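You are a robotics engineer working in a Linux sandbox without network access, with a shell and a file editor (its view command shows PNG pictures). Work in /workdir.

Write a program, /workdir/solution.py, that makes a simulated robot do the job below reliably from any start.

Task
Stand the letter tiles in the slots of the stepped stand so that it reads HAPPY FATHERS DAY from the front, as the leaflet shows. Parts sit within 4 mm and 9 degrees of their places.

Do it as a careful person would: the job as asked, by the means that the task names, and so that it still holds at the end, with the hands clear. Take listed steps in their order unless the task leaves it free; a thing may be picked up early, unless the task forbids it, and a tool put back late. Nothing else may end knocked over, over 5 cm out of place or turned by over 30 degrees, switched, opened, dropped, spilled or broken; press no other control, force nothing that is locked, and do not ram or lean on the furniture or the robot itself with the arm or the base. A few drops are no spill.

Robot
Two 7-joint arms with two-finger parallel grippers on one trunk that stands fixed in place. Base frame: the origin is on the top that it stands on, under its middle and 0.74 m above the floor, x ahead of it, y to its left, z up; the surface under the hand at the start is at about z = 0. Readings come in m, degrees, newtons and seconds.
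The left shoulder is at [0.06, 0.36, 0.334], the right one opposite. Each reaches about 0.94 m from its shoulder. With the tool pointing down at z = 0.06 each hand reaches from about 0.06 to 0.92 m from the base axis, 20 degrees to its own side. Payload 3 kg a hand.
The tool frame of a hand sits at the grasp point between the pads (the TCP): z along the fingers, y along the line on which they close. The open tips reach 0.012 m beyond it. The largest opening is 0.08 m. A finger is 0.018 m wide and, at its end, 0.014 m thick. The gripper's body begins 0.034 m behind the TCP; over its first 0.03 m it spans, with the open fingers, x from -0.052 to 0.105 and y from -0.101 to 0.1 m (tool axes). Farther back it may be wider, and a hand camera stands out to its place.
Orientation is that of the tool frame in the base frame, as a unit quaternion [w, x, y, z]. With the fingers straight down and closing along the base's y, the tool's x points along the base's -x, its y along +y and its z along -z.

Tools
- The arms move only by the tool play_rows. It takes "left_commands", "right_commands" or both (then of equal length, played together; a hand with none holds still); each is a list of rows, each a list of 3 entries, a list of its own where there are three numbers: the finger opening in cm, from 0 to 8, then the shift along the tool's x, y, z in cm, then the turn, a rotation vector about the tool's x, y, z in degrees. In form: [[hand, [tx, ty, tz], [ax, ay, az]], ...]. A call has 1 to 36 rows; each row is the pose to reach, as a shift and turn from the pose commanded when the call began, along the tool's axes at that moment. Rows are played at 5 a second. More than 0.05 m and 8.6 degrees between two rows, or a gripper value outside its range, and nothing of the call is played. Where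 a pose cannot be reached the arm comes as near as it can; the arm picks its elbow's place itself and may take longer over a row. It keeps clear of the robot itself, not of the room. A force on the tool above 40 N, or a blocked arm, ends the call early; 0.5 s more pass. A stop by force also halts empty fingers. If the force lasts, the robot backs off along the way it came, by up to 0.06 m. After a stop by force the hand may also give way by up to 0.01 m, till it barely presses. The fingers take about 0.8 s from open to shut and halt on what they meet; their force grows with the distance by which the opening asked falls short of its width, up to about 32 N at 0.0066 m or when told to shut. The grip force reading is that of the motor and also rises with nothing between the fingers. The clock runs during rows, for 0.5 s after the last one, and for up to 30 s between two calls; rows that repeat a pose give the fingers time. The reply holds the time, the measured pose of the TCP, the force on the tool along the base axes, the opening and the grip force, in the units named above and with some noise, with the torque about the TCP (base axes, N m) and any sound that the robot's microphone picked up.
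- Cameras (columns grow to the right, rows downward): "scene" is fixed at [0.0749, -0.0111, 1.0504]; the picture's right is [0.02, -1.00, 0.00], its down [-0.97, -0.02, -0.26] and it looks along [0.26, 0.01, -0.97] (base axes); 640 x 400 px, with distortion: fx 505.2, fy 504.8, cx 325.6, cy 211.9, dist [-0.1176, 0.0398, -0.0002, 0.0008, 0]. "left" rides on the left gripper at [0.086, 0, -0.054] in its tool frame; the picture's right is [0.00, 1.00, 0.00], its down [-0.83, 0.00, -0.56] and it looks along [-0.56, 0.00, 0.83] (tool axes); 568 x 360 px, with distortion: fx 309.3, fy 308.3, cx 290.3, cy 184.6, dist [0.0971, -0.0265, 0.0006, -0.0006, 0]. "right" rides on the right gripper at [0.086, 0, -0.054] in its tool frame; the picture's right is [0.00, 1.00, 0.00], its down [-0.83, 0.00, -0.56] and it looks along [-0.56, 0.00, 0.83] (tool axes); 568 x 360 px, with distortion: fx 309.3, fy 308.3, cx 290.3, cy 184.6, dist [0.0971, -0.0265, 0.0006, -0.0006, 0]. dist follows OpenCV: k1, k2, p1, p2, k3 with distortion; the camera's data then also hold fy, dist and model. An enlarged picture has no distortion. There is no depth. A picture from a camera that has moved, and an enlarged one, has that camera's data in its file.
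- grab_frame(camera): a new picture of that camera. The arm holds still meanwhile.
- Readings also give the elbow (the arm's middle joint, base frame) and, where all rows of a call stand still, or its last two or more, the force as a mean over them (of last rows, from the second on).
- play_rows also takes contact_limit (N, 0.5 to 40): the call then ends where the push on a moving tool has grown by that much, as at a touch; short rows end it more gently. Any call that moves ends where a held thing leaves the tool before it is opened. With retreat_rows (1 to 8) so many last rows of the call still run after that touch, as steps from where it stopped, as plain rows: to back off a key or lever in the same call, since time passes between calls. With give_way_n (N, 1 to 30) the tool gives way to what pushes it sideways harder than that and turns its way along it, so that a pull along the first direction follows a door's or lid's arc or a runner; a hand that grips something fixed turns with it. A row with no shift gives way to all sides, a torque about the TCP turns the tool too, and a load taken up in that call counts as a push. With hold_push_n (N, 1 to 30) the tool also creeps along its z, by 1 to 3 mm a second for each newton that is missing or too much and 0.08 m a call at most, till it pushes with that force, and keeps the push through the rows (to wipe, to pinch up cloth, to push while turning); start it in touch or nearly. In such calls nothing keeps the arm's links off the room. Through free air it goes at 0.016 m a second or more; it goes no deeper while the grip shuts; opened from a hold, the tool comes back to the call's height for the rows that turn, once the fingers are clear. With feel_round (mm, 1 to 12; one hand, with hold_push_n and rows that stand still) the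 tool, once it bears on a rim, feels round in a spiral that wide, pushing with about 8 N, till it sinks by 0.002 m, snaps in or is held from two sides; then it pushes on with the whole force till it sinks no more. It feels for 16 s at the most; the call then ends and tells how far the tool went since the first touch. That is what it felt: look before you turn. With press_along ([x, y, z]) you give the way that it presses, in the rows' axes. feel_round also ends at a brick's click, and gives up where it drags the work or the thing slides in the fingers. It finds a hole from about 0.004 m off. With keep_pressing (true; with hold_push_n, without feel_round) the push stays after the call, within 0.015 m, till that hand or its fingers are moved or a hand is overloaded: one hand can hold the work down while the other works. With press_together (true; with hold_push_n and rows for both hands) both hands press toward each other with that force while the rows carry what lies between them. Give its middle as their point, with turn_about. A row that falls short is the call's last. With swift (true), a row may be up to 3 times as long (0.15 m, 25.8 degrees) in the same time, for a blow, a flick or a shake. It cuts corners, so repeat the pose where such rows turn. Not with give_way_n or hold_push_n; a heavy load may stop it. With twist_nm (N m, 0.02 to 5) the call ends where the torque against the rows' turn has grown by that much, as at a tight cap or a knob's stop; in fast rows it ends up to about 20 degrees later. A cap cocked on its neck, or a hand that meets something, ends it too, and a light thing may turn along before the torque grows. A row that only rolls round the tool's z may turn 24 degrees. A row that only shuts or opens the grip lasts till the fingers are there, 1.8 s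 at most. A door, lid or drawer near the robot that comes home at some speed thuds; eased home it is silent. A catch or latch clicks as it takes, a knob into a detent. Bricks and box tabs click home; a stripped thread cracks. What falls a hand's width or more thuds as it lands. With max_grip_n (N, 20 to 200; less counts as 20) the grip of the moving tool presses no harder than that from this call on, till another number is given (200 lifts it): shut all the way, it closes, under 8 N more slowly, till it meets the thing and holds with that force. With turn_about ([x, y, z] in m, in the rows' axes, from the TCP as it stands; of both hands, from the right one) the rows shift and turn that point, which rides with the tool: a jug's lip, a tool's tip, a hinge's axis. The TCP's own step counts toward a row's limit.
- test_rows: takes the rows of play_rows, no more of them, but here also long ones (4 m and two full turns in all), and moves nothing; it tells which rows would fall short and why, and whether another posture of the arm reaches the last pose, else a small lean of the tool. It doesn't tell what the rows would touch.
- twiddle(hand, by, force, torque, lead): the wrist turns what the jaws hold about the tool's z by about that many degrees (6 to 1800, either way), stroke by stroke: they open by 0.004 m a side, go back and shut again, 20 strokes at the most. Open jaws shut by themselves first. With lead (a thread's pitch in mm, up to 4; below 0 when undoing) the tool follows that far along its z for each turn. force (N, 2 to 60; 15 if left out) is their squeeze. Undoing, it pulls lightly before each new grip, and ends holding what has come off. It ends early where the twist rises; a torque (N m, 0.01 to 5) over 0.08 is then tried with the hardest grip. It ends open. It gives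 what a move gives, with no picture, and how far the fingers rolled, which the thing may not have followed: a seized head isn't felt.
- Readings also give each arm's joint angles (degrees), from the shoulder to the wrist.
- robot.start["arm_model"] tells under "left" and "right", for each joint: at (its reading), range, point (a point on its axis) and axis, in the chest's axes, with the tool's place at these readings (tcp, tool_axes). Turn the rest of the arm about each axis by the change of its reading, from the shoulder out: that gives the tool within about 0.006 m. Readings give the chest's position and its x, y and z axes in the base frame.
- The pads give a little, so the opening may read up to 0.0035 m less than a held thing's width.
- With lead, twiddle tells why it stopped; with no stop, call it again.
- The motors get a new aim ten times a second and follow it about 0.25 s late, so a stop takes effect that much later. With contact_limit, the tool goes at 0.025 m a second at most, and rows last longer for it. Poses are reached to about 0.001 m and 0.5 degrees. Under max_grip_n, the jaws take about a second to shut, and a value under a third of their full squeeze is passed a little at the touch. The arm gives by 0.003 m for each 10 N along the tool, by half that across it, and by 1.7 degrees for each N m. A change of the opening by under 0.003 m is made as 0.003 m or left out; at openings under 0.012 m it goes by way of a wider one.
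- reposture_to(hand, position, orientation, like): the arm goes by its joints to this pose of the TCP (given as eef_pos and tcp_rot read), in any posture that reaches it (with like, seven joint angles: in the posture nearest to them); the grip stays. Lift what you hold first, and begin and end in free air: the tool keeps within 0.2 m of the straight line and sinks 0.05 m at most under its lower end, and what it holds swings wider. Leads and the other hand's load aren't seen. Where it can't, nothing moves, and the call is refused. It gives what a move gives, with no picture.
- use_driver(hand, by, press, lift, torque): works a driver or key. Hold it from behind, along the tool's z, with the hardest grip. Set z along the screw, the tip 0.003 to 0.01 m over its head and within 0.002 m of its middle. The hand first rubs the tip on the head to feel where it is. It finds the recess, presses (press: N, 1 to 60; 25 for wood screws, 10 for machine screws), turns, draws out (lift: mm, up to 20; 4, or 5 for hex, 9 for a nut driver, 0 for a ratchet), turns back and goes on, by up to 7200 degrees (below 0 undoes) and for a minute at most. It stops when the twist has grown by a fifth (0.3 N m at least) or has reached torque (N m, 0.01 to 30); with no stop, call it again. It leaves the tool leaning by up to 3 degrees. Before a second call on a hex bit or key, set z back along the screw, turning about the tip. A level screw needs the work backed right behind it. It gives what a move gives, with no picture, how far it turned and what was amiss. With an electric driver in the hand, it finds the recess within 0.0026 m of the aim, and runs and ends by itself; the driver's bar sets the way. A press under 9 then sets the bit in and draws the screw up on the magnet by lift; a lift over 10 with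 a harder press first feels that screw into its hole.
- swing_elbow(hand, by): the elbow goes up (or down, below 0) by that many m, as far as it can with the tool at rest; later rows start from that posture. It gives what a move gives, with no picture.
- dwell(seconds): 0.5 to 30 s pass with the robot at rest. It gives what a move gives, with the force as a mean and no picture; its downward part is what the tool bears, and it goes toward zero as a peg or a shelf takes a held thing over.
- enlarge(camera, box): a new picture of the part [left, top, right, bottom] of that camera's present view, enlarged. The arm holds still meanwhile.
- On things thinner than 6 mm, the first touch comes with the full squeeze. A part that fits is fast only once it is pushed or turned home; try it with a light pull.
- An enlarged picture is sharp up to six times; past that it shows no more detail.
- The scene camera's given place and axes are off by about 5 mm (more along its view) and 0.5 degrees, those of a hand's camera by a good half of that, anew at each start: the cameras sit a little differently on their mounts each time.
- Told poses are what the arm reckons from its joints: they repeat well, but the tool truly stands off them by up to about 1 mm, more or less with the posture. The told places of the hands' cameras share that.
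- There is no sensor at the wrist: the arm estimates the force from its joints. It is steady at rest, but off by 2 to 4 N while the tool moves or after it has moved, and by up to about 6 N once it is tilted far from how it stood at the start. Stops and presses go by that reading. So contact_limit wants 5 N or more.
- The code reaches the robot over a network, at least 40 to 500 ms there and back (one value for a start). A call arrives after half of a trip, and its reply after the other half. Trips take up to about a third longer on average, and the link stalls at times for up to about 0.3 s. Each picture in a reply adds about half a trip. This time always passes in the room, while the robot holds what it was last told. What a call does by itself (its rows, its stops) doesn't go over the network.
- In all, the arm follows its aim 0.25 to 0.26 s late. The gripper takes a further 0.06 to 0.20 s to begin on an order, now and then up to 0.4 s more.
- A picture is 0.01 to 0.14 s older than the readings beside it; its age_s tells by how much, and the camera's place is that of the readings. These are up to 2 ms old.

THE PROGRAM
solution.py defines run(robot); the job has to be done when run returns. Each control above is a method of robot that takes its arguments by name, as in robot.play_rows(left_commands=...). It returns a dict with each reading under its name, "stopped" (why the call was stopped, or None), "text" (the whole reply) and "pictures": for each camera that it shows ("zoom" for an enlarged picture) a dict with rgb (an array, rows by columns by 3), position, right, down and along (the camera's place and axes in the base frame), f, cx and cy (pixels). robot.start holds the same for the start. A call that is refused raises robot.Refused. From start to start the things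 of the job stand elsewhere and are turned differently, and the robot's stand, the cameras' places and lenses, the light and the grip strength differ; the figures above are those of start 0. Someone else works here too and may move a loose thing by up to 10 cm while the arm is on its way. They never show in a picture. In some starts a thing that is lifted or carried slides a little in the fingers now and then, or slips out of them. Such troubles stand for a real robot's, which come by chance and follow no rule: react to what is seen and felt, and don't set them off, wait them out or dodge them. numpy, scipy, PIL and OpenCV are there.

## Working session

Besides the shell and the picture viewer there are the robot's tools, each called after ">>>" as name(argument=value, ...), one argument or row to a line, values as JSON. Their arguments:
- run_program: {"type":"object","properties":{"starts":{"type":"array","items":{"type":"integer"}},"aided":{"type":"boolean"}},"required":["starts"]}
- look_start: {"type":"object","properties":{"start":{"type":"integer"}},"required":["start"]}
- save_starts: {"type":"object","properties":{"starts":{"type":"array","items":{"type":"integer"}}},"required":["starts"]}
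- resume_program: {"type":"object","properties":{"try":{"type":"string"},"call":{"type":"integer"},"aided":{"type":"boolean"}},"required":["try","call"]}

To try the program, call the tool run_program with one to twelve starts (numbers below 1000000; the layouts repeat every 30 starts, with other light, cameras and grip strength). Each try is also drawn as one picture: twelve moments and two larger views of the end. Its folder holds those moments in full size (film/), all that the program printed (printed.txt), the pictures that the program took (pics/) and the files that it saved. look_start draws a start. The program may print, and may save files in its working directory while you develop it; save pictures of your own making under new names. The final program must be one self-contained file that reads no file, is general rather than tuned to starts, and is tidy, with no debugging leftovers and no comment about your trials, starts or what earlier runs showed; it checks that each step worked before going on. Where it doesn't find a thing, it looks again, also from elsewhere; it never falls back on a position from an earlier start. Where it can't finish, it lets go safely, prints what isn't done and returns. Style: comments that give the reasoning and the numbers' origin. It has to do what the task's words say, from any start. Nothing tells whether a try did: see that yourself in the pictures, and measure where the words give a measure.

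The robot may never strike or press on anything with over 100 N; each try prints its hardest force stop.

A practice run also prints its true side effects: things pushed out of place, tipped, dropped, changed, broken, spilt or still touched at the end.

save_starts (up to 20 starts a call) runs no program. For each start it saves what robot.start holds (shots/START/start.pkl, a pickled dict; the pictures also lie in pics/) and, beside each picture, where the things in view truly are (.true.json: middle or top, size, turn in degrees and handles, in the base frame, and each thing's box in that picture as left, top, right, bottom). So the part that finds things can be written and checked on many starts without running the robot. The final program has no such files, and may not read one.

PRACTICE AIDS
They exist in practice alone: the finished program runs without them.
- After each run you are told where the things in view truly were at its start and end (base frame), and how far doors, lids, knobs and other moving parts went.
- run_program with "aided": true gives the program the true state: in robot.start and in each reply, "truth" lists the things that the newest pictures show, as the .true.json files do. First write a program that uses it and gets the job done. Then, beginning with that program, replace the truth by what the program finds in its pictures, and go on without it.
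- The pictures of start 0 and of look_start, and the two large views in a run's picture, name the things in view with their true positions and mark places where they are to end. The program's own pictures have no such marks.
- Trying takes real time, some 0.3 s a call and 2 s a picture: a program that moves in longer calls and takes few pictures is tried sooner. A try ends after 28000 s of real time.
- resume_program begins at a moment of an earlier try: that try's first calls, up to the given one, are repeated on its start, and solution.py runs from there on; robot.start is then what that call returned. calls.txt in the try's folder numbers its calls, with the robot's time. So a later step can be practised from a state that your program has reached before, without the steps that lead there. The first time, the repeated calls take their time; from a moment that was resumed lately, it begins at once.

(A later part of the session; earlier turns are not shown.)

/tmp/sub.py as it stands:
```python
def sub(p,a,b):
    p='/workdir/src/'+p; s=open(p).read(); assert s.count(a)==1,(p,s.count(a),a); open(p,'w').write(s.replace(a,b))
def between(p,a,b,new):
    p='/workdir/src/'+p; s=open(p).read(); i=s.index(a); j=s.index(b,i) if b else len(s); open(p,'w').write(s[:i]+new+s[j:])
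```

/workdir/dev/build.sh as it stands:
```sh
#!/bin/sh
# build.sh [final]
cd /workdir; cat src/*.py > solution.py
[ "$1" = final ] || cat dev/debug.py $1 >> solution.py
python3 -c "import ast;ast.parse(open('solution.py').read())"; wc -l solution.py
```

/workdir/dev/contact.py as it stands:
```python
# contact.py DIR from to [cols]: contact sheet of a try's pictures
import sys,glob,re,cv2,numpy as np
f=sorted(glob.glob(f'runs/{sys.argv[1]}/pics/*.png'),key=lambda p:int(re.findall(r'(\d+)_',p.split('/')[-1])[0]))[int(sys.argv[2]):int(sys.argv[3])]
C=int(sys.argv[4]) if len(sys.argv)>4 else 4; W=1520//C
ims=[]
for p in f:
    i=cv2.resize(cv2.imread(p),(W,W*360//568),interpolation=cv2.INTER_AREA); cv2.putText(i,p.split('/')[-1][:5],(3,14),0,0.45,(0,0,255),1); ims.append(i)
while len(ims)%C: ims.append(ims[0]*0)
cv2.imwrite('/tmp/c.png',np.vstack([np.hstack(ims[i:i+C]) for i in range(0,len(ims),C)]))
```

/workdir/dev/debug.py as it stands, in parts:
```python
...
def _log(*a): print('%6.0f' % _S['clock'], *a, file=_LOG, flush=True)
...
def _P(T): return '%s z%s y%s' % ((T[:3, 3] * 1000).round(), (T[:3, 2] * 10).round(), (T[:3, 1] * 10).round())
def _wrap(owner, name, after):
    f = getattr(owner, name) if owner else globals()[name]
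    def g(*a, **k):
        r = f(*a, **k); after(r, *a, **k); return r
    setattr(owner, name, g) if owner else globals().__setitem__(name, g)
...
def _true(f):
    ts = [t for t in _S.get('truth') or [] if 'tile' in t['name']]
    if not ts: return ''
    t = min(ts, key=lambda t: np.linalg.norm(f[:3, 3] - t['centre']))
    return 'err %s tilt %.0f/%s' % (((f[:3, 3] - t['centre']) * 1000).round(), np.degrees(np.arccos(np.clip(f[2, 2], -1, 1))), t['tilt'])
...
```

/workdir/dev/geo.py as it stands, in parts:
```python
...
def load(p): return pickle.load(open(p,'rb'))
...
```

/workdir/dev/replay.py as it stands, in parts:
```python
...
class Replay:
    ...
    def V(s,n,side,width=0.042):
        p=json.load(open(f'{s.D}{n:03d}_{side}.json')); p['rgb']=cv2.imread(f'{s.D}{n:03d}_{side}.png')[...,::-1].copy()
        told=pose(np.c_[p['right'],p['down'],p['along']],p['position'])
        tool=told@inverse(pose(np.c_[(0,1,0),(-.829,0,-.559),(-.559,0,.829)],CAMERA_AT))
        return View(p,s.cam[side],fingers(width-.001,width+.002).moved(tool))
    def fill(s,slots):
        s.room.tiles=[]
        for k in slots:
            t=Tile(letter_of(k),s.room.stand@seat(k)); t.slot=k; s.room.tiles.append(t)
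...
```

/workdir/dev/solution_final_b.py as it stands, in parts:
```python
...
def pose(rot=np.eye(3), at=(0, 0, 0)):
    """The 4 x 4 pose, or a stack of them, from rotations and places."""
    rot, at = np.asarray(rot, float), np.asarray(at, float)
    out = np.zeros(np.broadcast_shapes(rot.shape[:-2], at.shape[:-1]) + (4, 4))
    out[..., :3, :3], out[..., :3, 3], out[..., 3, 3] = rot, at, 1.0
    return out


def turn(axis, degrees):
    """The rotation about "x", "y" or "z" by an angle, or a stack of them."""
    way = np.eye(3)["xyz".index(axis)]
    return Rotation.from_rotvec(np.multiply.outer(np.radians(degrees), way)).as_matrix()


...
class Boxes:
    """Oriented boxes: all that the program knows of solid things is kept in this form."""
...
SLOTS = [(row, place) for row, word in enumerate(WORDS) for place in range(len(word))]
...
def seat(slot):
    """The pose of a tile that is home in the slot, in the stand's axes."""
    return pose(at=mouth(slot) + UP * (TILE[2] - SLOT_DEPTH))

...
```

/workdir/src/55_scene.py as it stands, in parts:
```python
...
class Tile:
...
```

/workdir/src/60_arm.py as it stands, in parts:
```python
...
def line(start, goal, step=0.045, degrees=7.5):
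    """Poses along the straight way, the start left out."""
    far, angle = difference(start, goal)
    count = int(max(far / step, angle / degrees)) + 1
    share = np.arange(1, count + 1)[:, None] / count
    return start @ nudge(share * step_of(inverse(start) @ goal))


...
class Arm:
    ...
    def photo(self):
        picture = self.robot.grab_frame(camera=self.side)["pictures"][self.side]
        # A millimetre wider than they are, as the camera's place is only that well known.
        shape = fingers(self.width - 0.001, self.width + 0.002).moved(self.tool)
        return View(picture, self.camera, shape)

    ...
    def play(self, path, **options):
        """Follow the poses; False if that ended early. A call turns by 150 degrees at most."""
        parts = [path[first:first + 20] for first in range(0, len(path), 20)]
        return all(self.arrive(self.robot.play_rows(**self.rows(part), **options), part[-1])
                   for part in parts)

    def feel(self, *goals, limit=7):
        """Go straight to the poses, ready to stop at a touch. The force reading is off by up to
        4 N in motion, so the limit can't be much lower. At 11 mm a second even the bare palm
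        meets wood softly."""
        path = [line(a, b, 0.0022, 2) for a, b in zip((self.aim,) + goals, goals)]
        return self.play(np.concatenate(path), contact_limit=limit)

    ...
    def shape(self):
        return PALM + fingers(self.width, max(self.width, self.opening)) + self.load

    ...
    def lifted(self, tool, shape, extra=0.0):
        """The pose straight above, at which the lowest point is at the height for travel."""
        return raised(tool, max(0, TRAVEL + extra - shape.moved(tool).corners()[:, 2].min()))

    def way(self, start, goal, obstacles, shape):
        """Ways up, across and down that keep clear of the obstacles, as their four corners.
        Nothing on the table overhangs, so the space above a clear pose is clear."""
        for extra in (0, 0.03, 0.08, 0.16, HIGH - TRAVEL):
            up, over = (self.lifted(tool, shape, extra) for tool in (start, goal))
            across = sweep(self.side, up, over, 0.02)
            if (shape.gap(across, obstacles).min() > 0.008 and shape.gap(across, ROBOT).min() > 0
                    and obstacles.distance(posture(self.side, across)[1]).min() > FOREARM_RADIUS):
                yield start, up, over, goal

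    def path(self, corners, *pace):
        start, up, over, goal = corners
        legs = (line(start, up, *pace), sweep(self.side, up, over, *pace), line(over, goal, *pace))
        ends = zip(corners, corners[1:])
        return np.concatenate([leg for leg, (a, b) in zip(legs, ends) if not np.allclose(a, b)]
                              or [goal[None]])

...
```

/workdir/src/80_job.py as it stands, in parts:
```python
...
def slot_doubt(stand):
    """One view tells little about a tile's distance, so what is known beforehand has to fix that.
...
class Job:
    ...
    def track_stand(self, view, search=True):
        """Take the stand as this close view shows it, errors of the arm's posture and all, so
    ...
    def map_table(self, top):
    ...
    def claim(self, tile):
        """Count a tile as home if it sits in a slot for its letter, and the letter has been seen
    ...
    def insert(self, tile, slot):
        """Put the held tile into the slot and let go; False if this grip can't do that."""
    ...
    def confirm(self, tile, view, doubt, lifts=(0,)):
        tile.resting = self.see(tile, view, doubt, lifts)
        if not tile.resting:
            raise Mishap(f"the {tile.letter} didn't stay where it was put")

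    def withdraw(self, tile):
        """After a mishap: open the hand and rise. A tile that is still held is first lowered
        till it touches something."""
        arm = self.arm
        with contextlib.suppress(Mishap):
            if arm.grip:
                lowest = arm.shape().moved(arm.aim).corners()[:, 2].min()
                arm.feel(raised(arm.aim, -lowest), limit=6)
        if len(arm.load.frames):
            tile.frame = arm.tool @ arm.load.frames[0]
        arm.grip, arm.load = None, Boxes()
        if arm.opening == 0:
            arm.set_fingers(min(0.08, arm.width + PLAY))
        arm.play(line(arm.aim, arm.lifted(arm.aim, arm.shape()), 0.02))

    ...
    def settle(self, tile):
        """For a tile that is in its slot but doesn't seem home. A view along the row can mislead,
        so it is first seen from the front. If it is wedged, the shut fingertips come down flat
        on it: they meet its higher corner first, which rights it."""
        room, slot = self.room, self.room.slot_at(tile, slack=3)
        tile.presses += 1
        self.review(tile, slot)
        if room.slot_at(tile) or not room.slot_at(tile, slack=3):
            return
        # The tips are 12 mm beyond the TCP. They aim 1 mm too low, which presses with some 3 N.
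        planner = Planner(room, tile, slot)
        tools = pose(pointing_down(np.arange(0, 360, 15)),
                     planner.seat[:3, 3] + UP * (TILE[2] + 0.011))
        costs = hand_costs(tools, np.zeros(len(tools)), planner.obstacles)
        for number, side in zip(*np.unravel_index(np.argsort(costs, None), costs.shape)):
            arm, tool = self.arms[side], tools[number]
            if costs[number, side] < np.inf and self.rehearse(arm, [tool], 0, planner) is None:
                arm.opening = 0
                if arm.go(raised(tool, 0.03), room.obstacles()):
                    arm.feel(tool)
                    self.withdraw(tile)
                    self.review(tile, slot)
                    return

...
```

```bash
cd /workdir && python - <<'E'
import sys; sys.path.insert(0,'/tmp')
from sub import *
sub('80_job.py','''                    arm.feel(tool)
                    self.withdraw(tile)
''','''                    arm.feel(tool)
                    arm.rise()
''')
s=open('/workdir/src/80_job.py').read(); a='arm.play(line(arm.aim, arm.lifted(arm.aim, arm.shape()), 0.02))'; print(s.count(a))
open('/workdir/src/80_job.py','w').write(s.replace(a,'arm.rise()'))
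sub('60_arm.py','''    def way(self, start, goal, obstacles, shape):''','''    def rise(self):
        self.play(line(self.aim, self.lifted(self.aim, self.shape()), 0.02))

    def way(self, start, goal, obstacles, shape):''')
E
cat >> dev/debug.py <<'E'
_wrap(Job, 'settle', lambda r, j, t: _log('SETTLED', t.letter, _P(t.frame), t.resting, _true(t.frame)))
E
cat > dev/mk_resume2.py <<'E'
"""resume build from an unaided try: wedge tests"""
import sys,pickle,base64
sys.path.insert(0,'/workdir/dev')
from replay import *
def make(run,right,left,ahead,filled,slot,side,rack_views):
    r=Replay(run,right,left); room=r.room
    j=Job.__new__(Job); j.room=room; j.look=lambda *a,**k: r.V(ahead,'right',.08); j.map_table(r.V(right[0],'right',.08))
    r.fill(filled+[slot])
    for t in room.tiles: t.read=t.handled=True
    room.tiles[-1].slot=None
    for L,xy in rack_views:
        t=Tile(L,pose(turn('z',-90),(*xy,.027))); room.tiles.append(t)
    s=dict(stand=room.stand,racks=(room.racks.frames,room.racks.halves),leaflet=(room.leaflet.frames,room.leaflet.halves),spots=room.spots,unseen=(room.unseen.frames,room.unseen.halves),tiles=[{k:v for k,v in t.__dict__.items() if k!='grip_costs'} for t in room.tiles])
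    cams={k:(c.mount,c.cast) for k,c in r.cam.items()}
    open('/workdir/dev/x_resume.py','w').write('''
import base64
def _survey(j):
    s, cams, side = _pk.loads(base64.b64decode(%r)); r = j.room
    r.stand = s['stand']; r.racks = Boxes(*s['racks']); r.leaflet = Boxes(*s['leaflet']); r.spots = s['spots']; r.unseen = Boxes(*s['unseen'])
    for t in s['tiles']:
        k = Tile(t['letter'], t['frame']); k.__dict__.update(t); r.tiles.append(k)
    for a in j.arms:
        a.camera.mount, a.camera.cast = cams[a.side]; a.parked = a.side != side; a.opening = round(a.width, 3)
        if a.side == side: j.arm = a
    t = [t for t in r.tiles if t.handled and not t.slot][0]
    v = j.arm.photo(); j.track_stand(v, search=False); t.frame = r.stand @ seat(%r)
    j.confirm(t, v, slot_doubt(r.stand), (0, 0.005)); j.claim(t)
Job.survey = _survey
''' % (base64.b64encode(pickle.dumps((s,cams,side))),slot))
if sys.argv[1]=='219': make('032_start219',(9,16,23,27,30),(48,52,55,59,62),13,[s for s in SLOTS if s!=(2,1)],(2,1),'left',[])
else: make('030_start206',(9,20,23,27,30),(48,52,55,59,62),13,[(0,0),(0,2),(0,4)],(0,1),'right',
   [('A',(.335,.218)),('H',(.335,.28)),('R',(.335,.342)),('D',(.42,.249)),('P',(.42,.311)),('F',(.25,-.208)),('S',(.25,-.332)),('T',(.335,-.239)),('A',(.335,-.301)),('E',(.42,-.239)),('Y',(.42,-.301))])
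E
sh dev/build.sh final && python dev/mk_resume2.py 219 && sh dev/build.sh dev/x_resume.py
python - <<'E'
import glob,re
for run,n in(('032_start219',475),('030_start206',188)):
    f=sorted(int(p.split('/')[-1][:3]) for p in glob.glob(f'/workdir/runs/{run}/pics/*.png') if not p.split('/')[-1].startswith('000'))
    g=[l for l in open(f'/workdir/runs/{run}/calls.txt') if 'grab_frame' in l]
    print(run,len(f),len(g),g[f.index(n)])
E
```

```text
2
1960 solution.py
0.998972250770812 [305.   36.6   0. ]
0.9973132724341752 [305.3  37.7   0. ]
2050 solution.py
032_start219 108 108 428 714.8 s grab_frame

030_start206 92 92 161 244.2 s grab_frame
```

>>> resume_program(
  try="032_start219",
  call=428,
  aided=true,
)

```text
start 219: the program ran to its end; ended at 777 s after 36 calls; force stops 0; side effects: none; picture: runs/033_start219/film.png
truly, at the start (base frame, m): letter stand middle [0.305, 0.037, 0.039], turned -159.0 degrees; letter tile middle [0.25, 0.218, 0.027], turned -90.0 degrees; letter tile middle [0.335, -0.301, 0.027], turned -90.0 degrees; letter tile middle [0.42, 0.311, 0.027], turned -90.0 degrees; letter tile middle [0.25, -0.27, 0.027], turned -90.0 degrees; letter tile middle [0.25, 0.28, 0.027], turned -90.0 degrees; letter tile middle [0.25, -0.208, 0.027], turned -90.0 degrees; letter tile middle [0.335, 0.218, 0.027], turned -90.0 degrees; letter tile middle [0.335, -0.239, 0.027], turned -90.0 degrees; letter tile middle [0.335, 0.28, 0.027], turned -90.0 degrees; letter tile middle [0.42, -0.239, 0.027], turned -90.0 degrees; letter tile middle [0.335, 0.342, 0.027], turned -90.0 degrees; letter tile middle [0.25, -0.332, 0.027], turned -90.0 degrees; letter tile middle [0.42, 0.249, 0.027], turned -90.0 degrees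; letter tile middle [0.25, 0.342, 0.027], turned -90.0 degrees; letter tile middle [0.42, -0.301, 0.027], turned -90.0 degrees
truly, at the end (base frame, m): letter stand middle [0.305, 0.036, 0.039], turned -158.0 degrees; letter tile middle [0.303, 0.044, 0.061], turned -158.0 degrees; letter tile middle [0.286, 0.086, 0.033], turned -158.0 degrees; letter tile middle [0.319, 0.001, 0.089], turned -159.0 degrees; letter tile middle [0.282, -0.014, 0.089], turned -159.0 degrees; letter tile middle [0.245, -0.028, 0.089], turned -159.0 degrees; letter tile middle [0.414, 0.088, 0.061], turned -158.0 degrees; letter tile middle [0.377, 0.072, 0.061], turned -159.0 degrees; letter tile middle [0.339, 0.058, 0.061], turned -159.0 degrees; letter tile middle [0.394, 0.03, 0.089], turned -158.0 degrees; letter tile middle [0.265, 0.029, 0.061], turned -158.0 degrees; letter tile middle [0.228, 0.014, 0.061], turned -158.0 degrees; letter tile middle [0.191, 0.0, 0.061], turned -159.0 degrees; letter tile middle [0.323, 0.101, 0.033], turned -159.0 degrees; letter tile middle [0.356, 0.015, 0.089], turned -158.0 degrees; letter tile middle [0.248, 0.071, 0.033], turned -158.0 degrees
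The stand reads HAPPY FATHERS DAY
clock 777 cpu 6 pics 5
```

```bash
cd /workdir && cut -c1-170 runs/033_start219/log.txt | head -22; cat runs/033_start219/calls.txt | tail -36 | head -22 | tr '\n' ';'; python - <<'E'
import pickle
for n in range(1,5):
    d=pickle.load(open('/workdir/runs/033_start219/v%03d.pkl'%n,'rb'))
    print(n,[(t['centre'],t['tilt']) for t in d['truth'] or [] if 'tile' in t['name'] and t['tilt']])
E
sh dev/build.sh final && python dev/mk_resume2.py 206 && sh dev/build.sh dev/x_resume.py
```

```text
     0   stand v1 1.00 [-0.3  0.8 -0.3] [ 0.  -0.1  0.2]
     0   tile v1 0.98 [-2.9  0.7  3.8] [-0.2 -7.6  0.8]
     0   claim A None True
   716   stand v2 1.00 [ 0.1  0.1 -0.5] [0.  0.1 0.1]
   716   tile v2 0.98 [-3.1  0.7  4. ] [-0.1 -7.8  0.8]
   739   STOP changed by as much as was asked; the com None
   739   play ended [-0.8 -0.7 -5.7] [ 0.1 -0.1 -0.2] [0.9, 0.3, 0.2] [63.1, 20.7, 0.1, 136.6, 0.4, 22.6, -87.3]
   748   stand v3 0.98 [ 0.8  0.4 -0.7] [0.1 0.  0. ]
   748   tile v3 1.00 [-0.3  0.5  0.3] [ 0.8 -0.1  0.1]
   748 SETTLED A [286.  86.  33.] z[-0.  0. 10.] y[ 4. -9.  0.] True err [-0.  0. -0.] tilt 1/0
   748   claim A (2, 1) True
   750   stand v4 1.00 [ 0.4  0.3 -0.5] [ 0. -0. -0.]
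   750   tile v4 0.90 [-0.1  0.1  0.2] [-0.5 -0.2 -0.1]
   750   tile v4 1.00 [0.2 0.  0.4] [-0.1 -0.1 -0.1]
   750   tile v4 0.97 [ 0.   0.1 -0. ] [ 0.8 -0.4 -0.5]
   750   tile v4 0.96 [-0.2 -0.3  0.3] [0.1 0.2 0.5]
   750   tile v4 0.95 [0.  0.2 0.6] [ 0.7  0.1 -0.1]
   750   tile v4 1.00 [0.  0.2 0.5] [ 1.6  0.4 -0.1]
   750   tile v4 0.97 [-0.6  0.2  0.4] [ 1.4 -0.9 -0.3]
   750   tile v4 1.00 [-0.1  0.2 -0.2] [-0.1 -0.1 -0.3]
   750   tile v4 0.86 [-0.3  0.4 -0.7] [-0.2  0.2  0.3]
   763   stand v5 1.00 [-0.1 -0.1 -0.3] [ 0.  -0.  -0.1]
429 714.9 s grab_frame;430 715.4 s test_rows;431 716.3 s play_rows;432 716.4 s grab_frame;433 716.9 s test_rows;434 719.7 s play_rows;435 720.9 s reposture_to;436 720.9 s test_rows;437 723.6 s play_rows;438 723.7 s test_rows;439 726.3 s play_rows;440 726.3 s test_rows;441 726.4 s test_rows;442 731.0 s play_rows;443 731.7 s play_rows;444 736.1 s play_rows;445 739.4 s play_rows;446 740.7 s play_rows;447 740.9 s test_rows;448 745.4 s play_rows;449 748.2 s play_rows;450 748.3 s grab_frame;1 [([0.288, 0.086, 0.036], 9)]
2 [([0.288, 0.086, 0.036], 9)]
3 []
4 []
1960 solution.py
0.9846804014791336 [368.9  18.6   0. ]
0.9865771812080537 [368.8  18.7   0. ]
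2050 solution.py
```

>>> resume_program(
  try="030_start206",
  call=161,
  aided=true,
)

```text
start 206: the program ran to its end; ended at 743 s after 308 calls; force stops 0; side effects: none; picture: runs/034_start206/film.png
truly, at the start (base frame, m): letter stand middle [0.369, 0.018, 0.039], turned -83.0 degrees; letter tile middle [0.25, 0.218, 0.027], turned -90.0 degrees; letter tile middle [0.335, -0.301, 0.027], turned -90.0 degrees; letter tile middle [0.42, 0.311, 0.027], turned -90.0 degrees; letter tile middle [0.25, -0.27, 0.027], turned -90.0 degrees; letter tile middle [0.25, 0.28, 0.027], turned -90.0 degrees; letter tile middle [0.25, -0.208, 0.027], turned -90.0 degrees; letter tile middle [0.335, 0.218, 0.027], turned -90.0 degrees; letter tile middle [0.335, -0.239, 0.027], turned -90.0 degrees; letter tile middle [0.335, 0.28, 0.027], turned -90.0 degrees; letter tile middle [0.42, -0.239, 0.027], turned -90.0 degrees; letter tile middle [0.335, 0.342, 0.027], turned -90.0 degrees; letter tile middle [0.25, -0.332, 0.027], turned -90.0 degrees; letter tile middle [0.25, 0.342, 0.027], turned -90.0 degrees; letter tile middle [0.42, -0.301, 0.027], turned -90.0 degrees; leaflet middle [0.628, -0.007, 0.133], turned -86.0 degrees
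truly, at the end (base frame, m): letter stand middle [0.369, 0.018, 0.039], turned -83.0 degrees; letter tile middle [0.398, 0.102, 0.089], turned -83.0 degrees; letter tile middle [0.352, 0.097, 0.061], turned -83.0 degrees; letter tile middle [0.412, -0.017, 0.089], turned -83.0 degrees; letter tile middle [0.407, 0.022, 0.089], turned -83.0 degrees; letter tile middle [0.417, -0.057, 0.089], turned -83.0 degrees; letter tile middle [0.348, 0.136, 0.061], turned -83.0 degrees; letter tile middle [0.316, 0.012, 0.033], turned -83.0 degrees; letter tile middle [0.357, 0.057, 0.061], turned -84.0 degrees; letter tile middle [0.362, 0.017, 0.061], turned -84.0 degrees; letter tile middle [0.367, -0.023, 0.061], turned -83.0 degrees; letter tile middle [0.371, -0.062, 0.061], turned -83.0 degrees; letter tile middle [0.376, -0.102, 0.061], turned -83.0 degrees; letter tile middle [0.311, 0.052, 0.033], turned -83.0 degrees; letter tile middle [0.403, 0.062, 0.089], turned -83.0 degrees; letter tile middle [0.321, -0.028, 0.033], turned -83.0 degrees
The stand reads HAPPY FATHERS DAY
clock 743 cpu 24 pics 56
```

```bash
cd /workdir && cut -c1-170 runs/034_start206/log.txt | head -12; grep -c SETTLED runs/034_start206/log.txt; python - <<'E'
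import pickle
for n in range(1,5):
    d=pickle.load(open('/workdir/runs/034_start206/v%03d.pkl'%n,'rb'))
    print(n,[(t['centre'],t['tilt']) for t in d['truth'] or [] if 'tile' in t['name'] and t['tilt']])
E
python dev/contact.py 033_start219 0 8; ls runs/033_start219/pics | head -20
```

```text
     0   stand v1 0.91 [ 0.5  0.3 -0.7] [-0.3  0.  -0.3]
     0   tile v1 0.80 [2.5 0.3 1.5] [0.6 8.2 0. ]
     0   claim A None True
   256   stand v2 0.99 [-0.3 -0.6 -0.9] [0.  0.  0.1]
   256   tile v2 1.00 [2.7 0.4 2.6] [-1.1  8.  -0.1]
   267   stand v3 0.99 [ 0.2  0.3 -0.9] [ 0.  -0.   0.1]
   267   tile v3 1.00 [-0.   0.1  0.4] [-1.  -0.1  0.1]
   267 SETTLED A [402.  63.  89.] z[ 0.  0. 10.] y[10.  1. -0.] True err [-1.  1. -0.] tilt 1/0
   267   claim A (0, 1) True
   267 CHOOSE (0, 3) P [420. 311.  27.] z[ 0.  0. 10.] y[10.  0.  0.]  right y lean 0 blind g752 slot
   274   tile v4 0.93 [ 1.2 -0.8  0. ] [0.  0.  0.3]
   288   tile v5 1.00 [-1.  -0.3 -0.3] [ 0.2 -0.7  0. ]
1
1 [([0.403, 0.06, 0.091], 9)]
2 [([0.403, 0.06, 0.091], 9)]
3 []
4 []
476_left.json
476_left.png
477_left.json
477_left.png
480_left.json
480_left.png
499_right.json
499_right.png
502_right.json
502_right.png
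507_right.json
507_right.png
```

```bash
cd /workdir && python - <<'E'
import sys; sys.path.insert(0,'/tmp')
from sub import *
sub('80_job.py','''                    arm.feel(tool)
                    arm.rise()
''','''                    arm.feel(tool, limit=12)        # a wedge may hold against 7 N
                    arm.rise()
''')
E
awk 'length>100' src/*.py; sh dev/build.sh final && cp solution.py dev/solution_final_c.py && diff dev/solution_final_b.py solution.py
```

```text
1960 solution.py
808a809
>         self.presses = 0            # how often it has been seen to since it was put in a slot
852,855c853,857
<     def slot_at(self, tile):
<         """The slot for its letter in which a tile sits, if any. One view may put a level tile
<         5 degrees off; one that is wedged across the slot's play leans by 8, and isn't home."""
<         for slot in SLOTS:
---
>     def slot_at(self, tile, slack=1):
>         """The slot for its letter in which a tile sits, if any. One view may put a tile that is
>         home 2 mm and 5 degrees off. A wedged one leans by 8 degrees and is up to 5 mm too high:
>         that takes a slack of 3. One on the rim is 11 mm too high."""
>         for slot in SLOTS if tile.resting else ():
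857c859
<             if letter_of(slot) == tile.letter and far < 0.003 and angle < 6:
---
>             if letter_of(slot) == tile.letter and far < 0.003 * slack and angle < 6 * slack:
1102a1105,1107
>     def rise(self):
>         self.play(line(self.aim, self.lifted(self.aim, self.shape()), 0.02))
> 
1365,1367c1370,1378
< # One view tells little about a tile's distance, so what is known beforehand has to fix that.
< # A tile in or on a slot is where the slot is, and only its height and its lean are in doubt.
< IN_SLOT = doubts((0.0005, 0.0005, 0.003), (2, 2, 1.5))
---
> 
> 
> def slot_doubt(stand):
>     """One view tells little about a tile's distance, so what is known beforehand has to fix that.
>     A tile in or on a slot is where the slot is, and only its height and its lean are in doubt.
>     It may be wedged along the row, tipped about its foot, 20 mm under its middle."""
>     doubt = doubts((0.0005, 0.0005, 0.003), (2, 4, 1.5), stand[:3, :3])
>     doubt[4, :3] = np.cross(doubt[4, 3:], 0.02 * UP)
>     return doubt
1571a1583,1592
>     def review(self, tile, slot, aside=0, slant=30):
>         """See from the front how a tile sits in a slot; gives that view."""
>         room = self.room
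>         view = self.look(tile.frame[:3, 3] + 0.01 * UP, 0.18, yaw_of(room.stand[:3, 1]) + aside,
>                          slant)
>         self.track_stand(view)
>         tile.frame = room.stand @ seat(slot)
>         tile.resting = self.see(tile, view, slot_doubt(room.stand), (0, 0.005))
>         return view
> 
1574c1595
<         to be the right way round. A jammed tile or one on the rim is 5 mm or more too high."""
---
>         to be the right way round."""
1577,1581c1598,1599
<             if tile.resting and room.slot_at(tile) and not tile.read:
<                 yaw = yaw_of(room.stand[:3, 1]) + aside
<                 views.append(self.look(tile.frame[:3, 3] + 0.01 * UP, 0.18, yaw, slant))
<                 self.track_stand(views[-1])
<                 tile.resting = self.see(tile, views[-1], IN_SLOT)
---
>             if room.slot_at(tile) and not tile.read:
>                 views.append(self.review(tile, room.slot_at(tile), aside, slant))
1585,1586c1603,1604
<         if tile.resting and room.slot_at(tile):
<             tile.slot = room.slot_at(tile)
---
>         tile.slot = room.slot_at(tile)
>         if tile.slot:
1602,1603c1620,1621
<                     tile.resting = self.see(tile, view, IN_SLOT)
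<                     tile.slot = room.slot_at(tile) if tile.resting else None
---
>                     tile.resting = self.see(tile, view, slot_doubt(room.stand))
>                     tile.slot = room.slot_at(tile)
1761c1779
<                 self.confirm(tile, view, IN_SLOT, (0, 0.005))
---
>                 self.confirm(tile, view, slot_doubt(room.stand), (0, 0.005))
1787c1805
<         tile.frame, tile.resting = place, True
---
>         tile.frame, tile.resting, tile.presses = place, True, 0
1810c1828
<         arm.play(line(arm.aim, arm.lifted(arm.aim, arm.shape()), 0.02))
---
>         arm.rise()
1846c1864
<         arm.play(line(arm.aim, arm.lifted(arm.aim, arm.shape()), 0.02))
---
>         arm.rise()
1848a1867,1890
>     def settle(self, tile):
>         """For a tile that is in its slot but doesn't seem home. A view along the row can mislead,
>         so it is first seen from the front. If it is wedged, the shut fingertips come down flat
>         on it: they meet its higher corner first, which rights it."""
>         room, slot = self.room, self.room.slot_at(tile, slack=3)
>         tile.presses += 1
>         self.review(tile, slot)
>         if room.slot_at(tile) or not room.slot_at(tile, slack=3):
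>             return
>         # The tips are 12 mm beyond the TCP. They aim 1 mm too low, which presses with some 3 N.
>         planner = Planner(room, tile, slot)
>         tools = pose(pointing_down(np.arange(0, 360, 15)),
>                      planner.seat[:3, 3] + UP * (TILE[2] + 0.011))
>         costs = hand_costs(tools, np.zeros(len(tools)), planner.obstacles)
>         for number, side in zip(*np.unravel_index(np.argsort(costs, None), costs.shape)):
>             arm, tool = self.arms[side], tools[number]
>             if costs[number, side] < np.inf and self.rehearse(arm, [tool], 0, planner) is None:
>                 arm.opening = 0
>                 if arm.go(raised(tool, 0.03), room.obstacles()):
>                     arm.feel(tool, limit=12)        # a wedge may hold against 7 N
>                     arm.rise()
>                     self.review(tile, slot)
>                     return
> 
1852,1854c1894,1899
<         tile = next((t for t in self.room.tiles if not t.resting and t.searches < 2), None)
<         if tile:
<             self.find(tile)
---
>         lost = [tile for tile in self.room.tiles if not tile.resting and tile.searches < 2]
>         wedged = [tile for tile in self.room.tiles
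>                   if not tile.slot and tile.presses < 2 and self.room.slot_at(tile, slack=3)]
>         if lost or wedged:
>             tile = (lost + wedged)[0]
>             (self.find if lost else self.settle)(tile)
```

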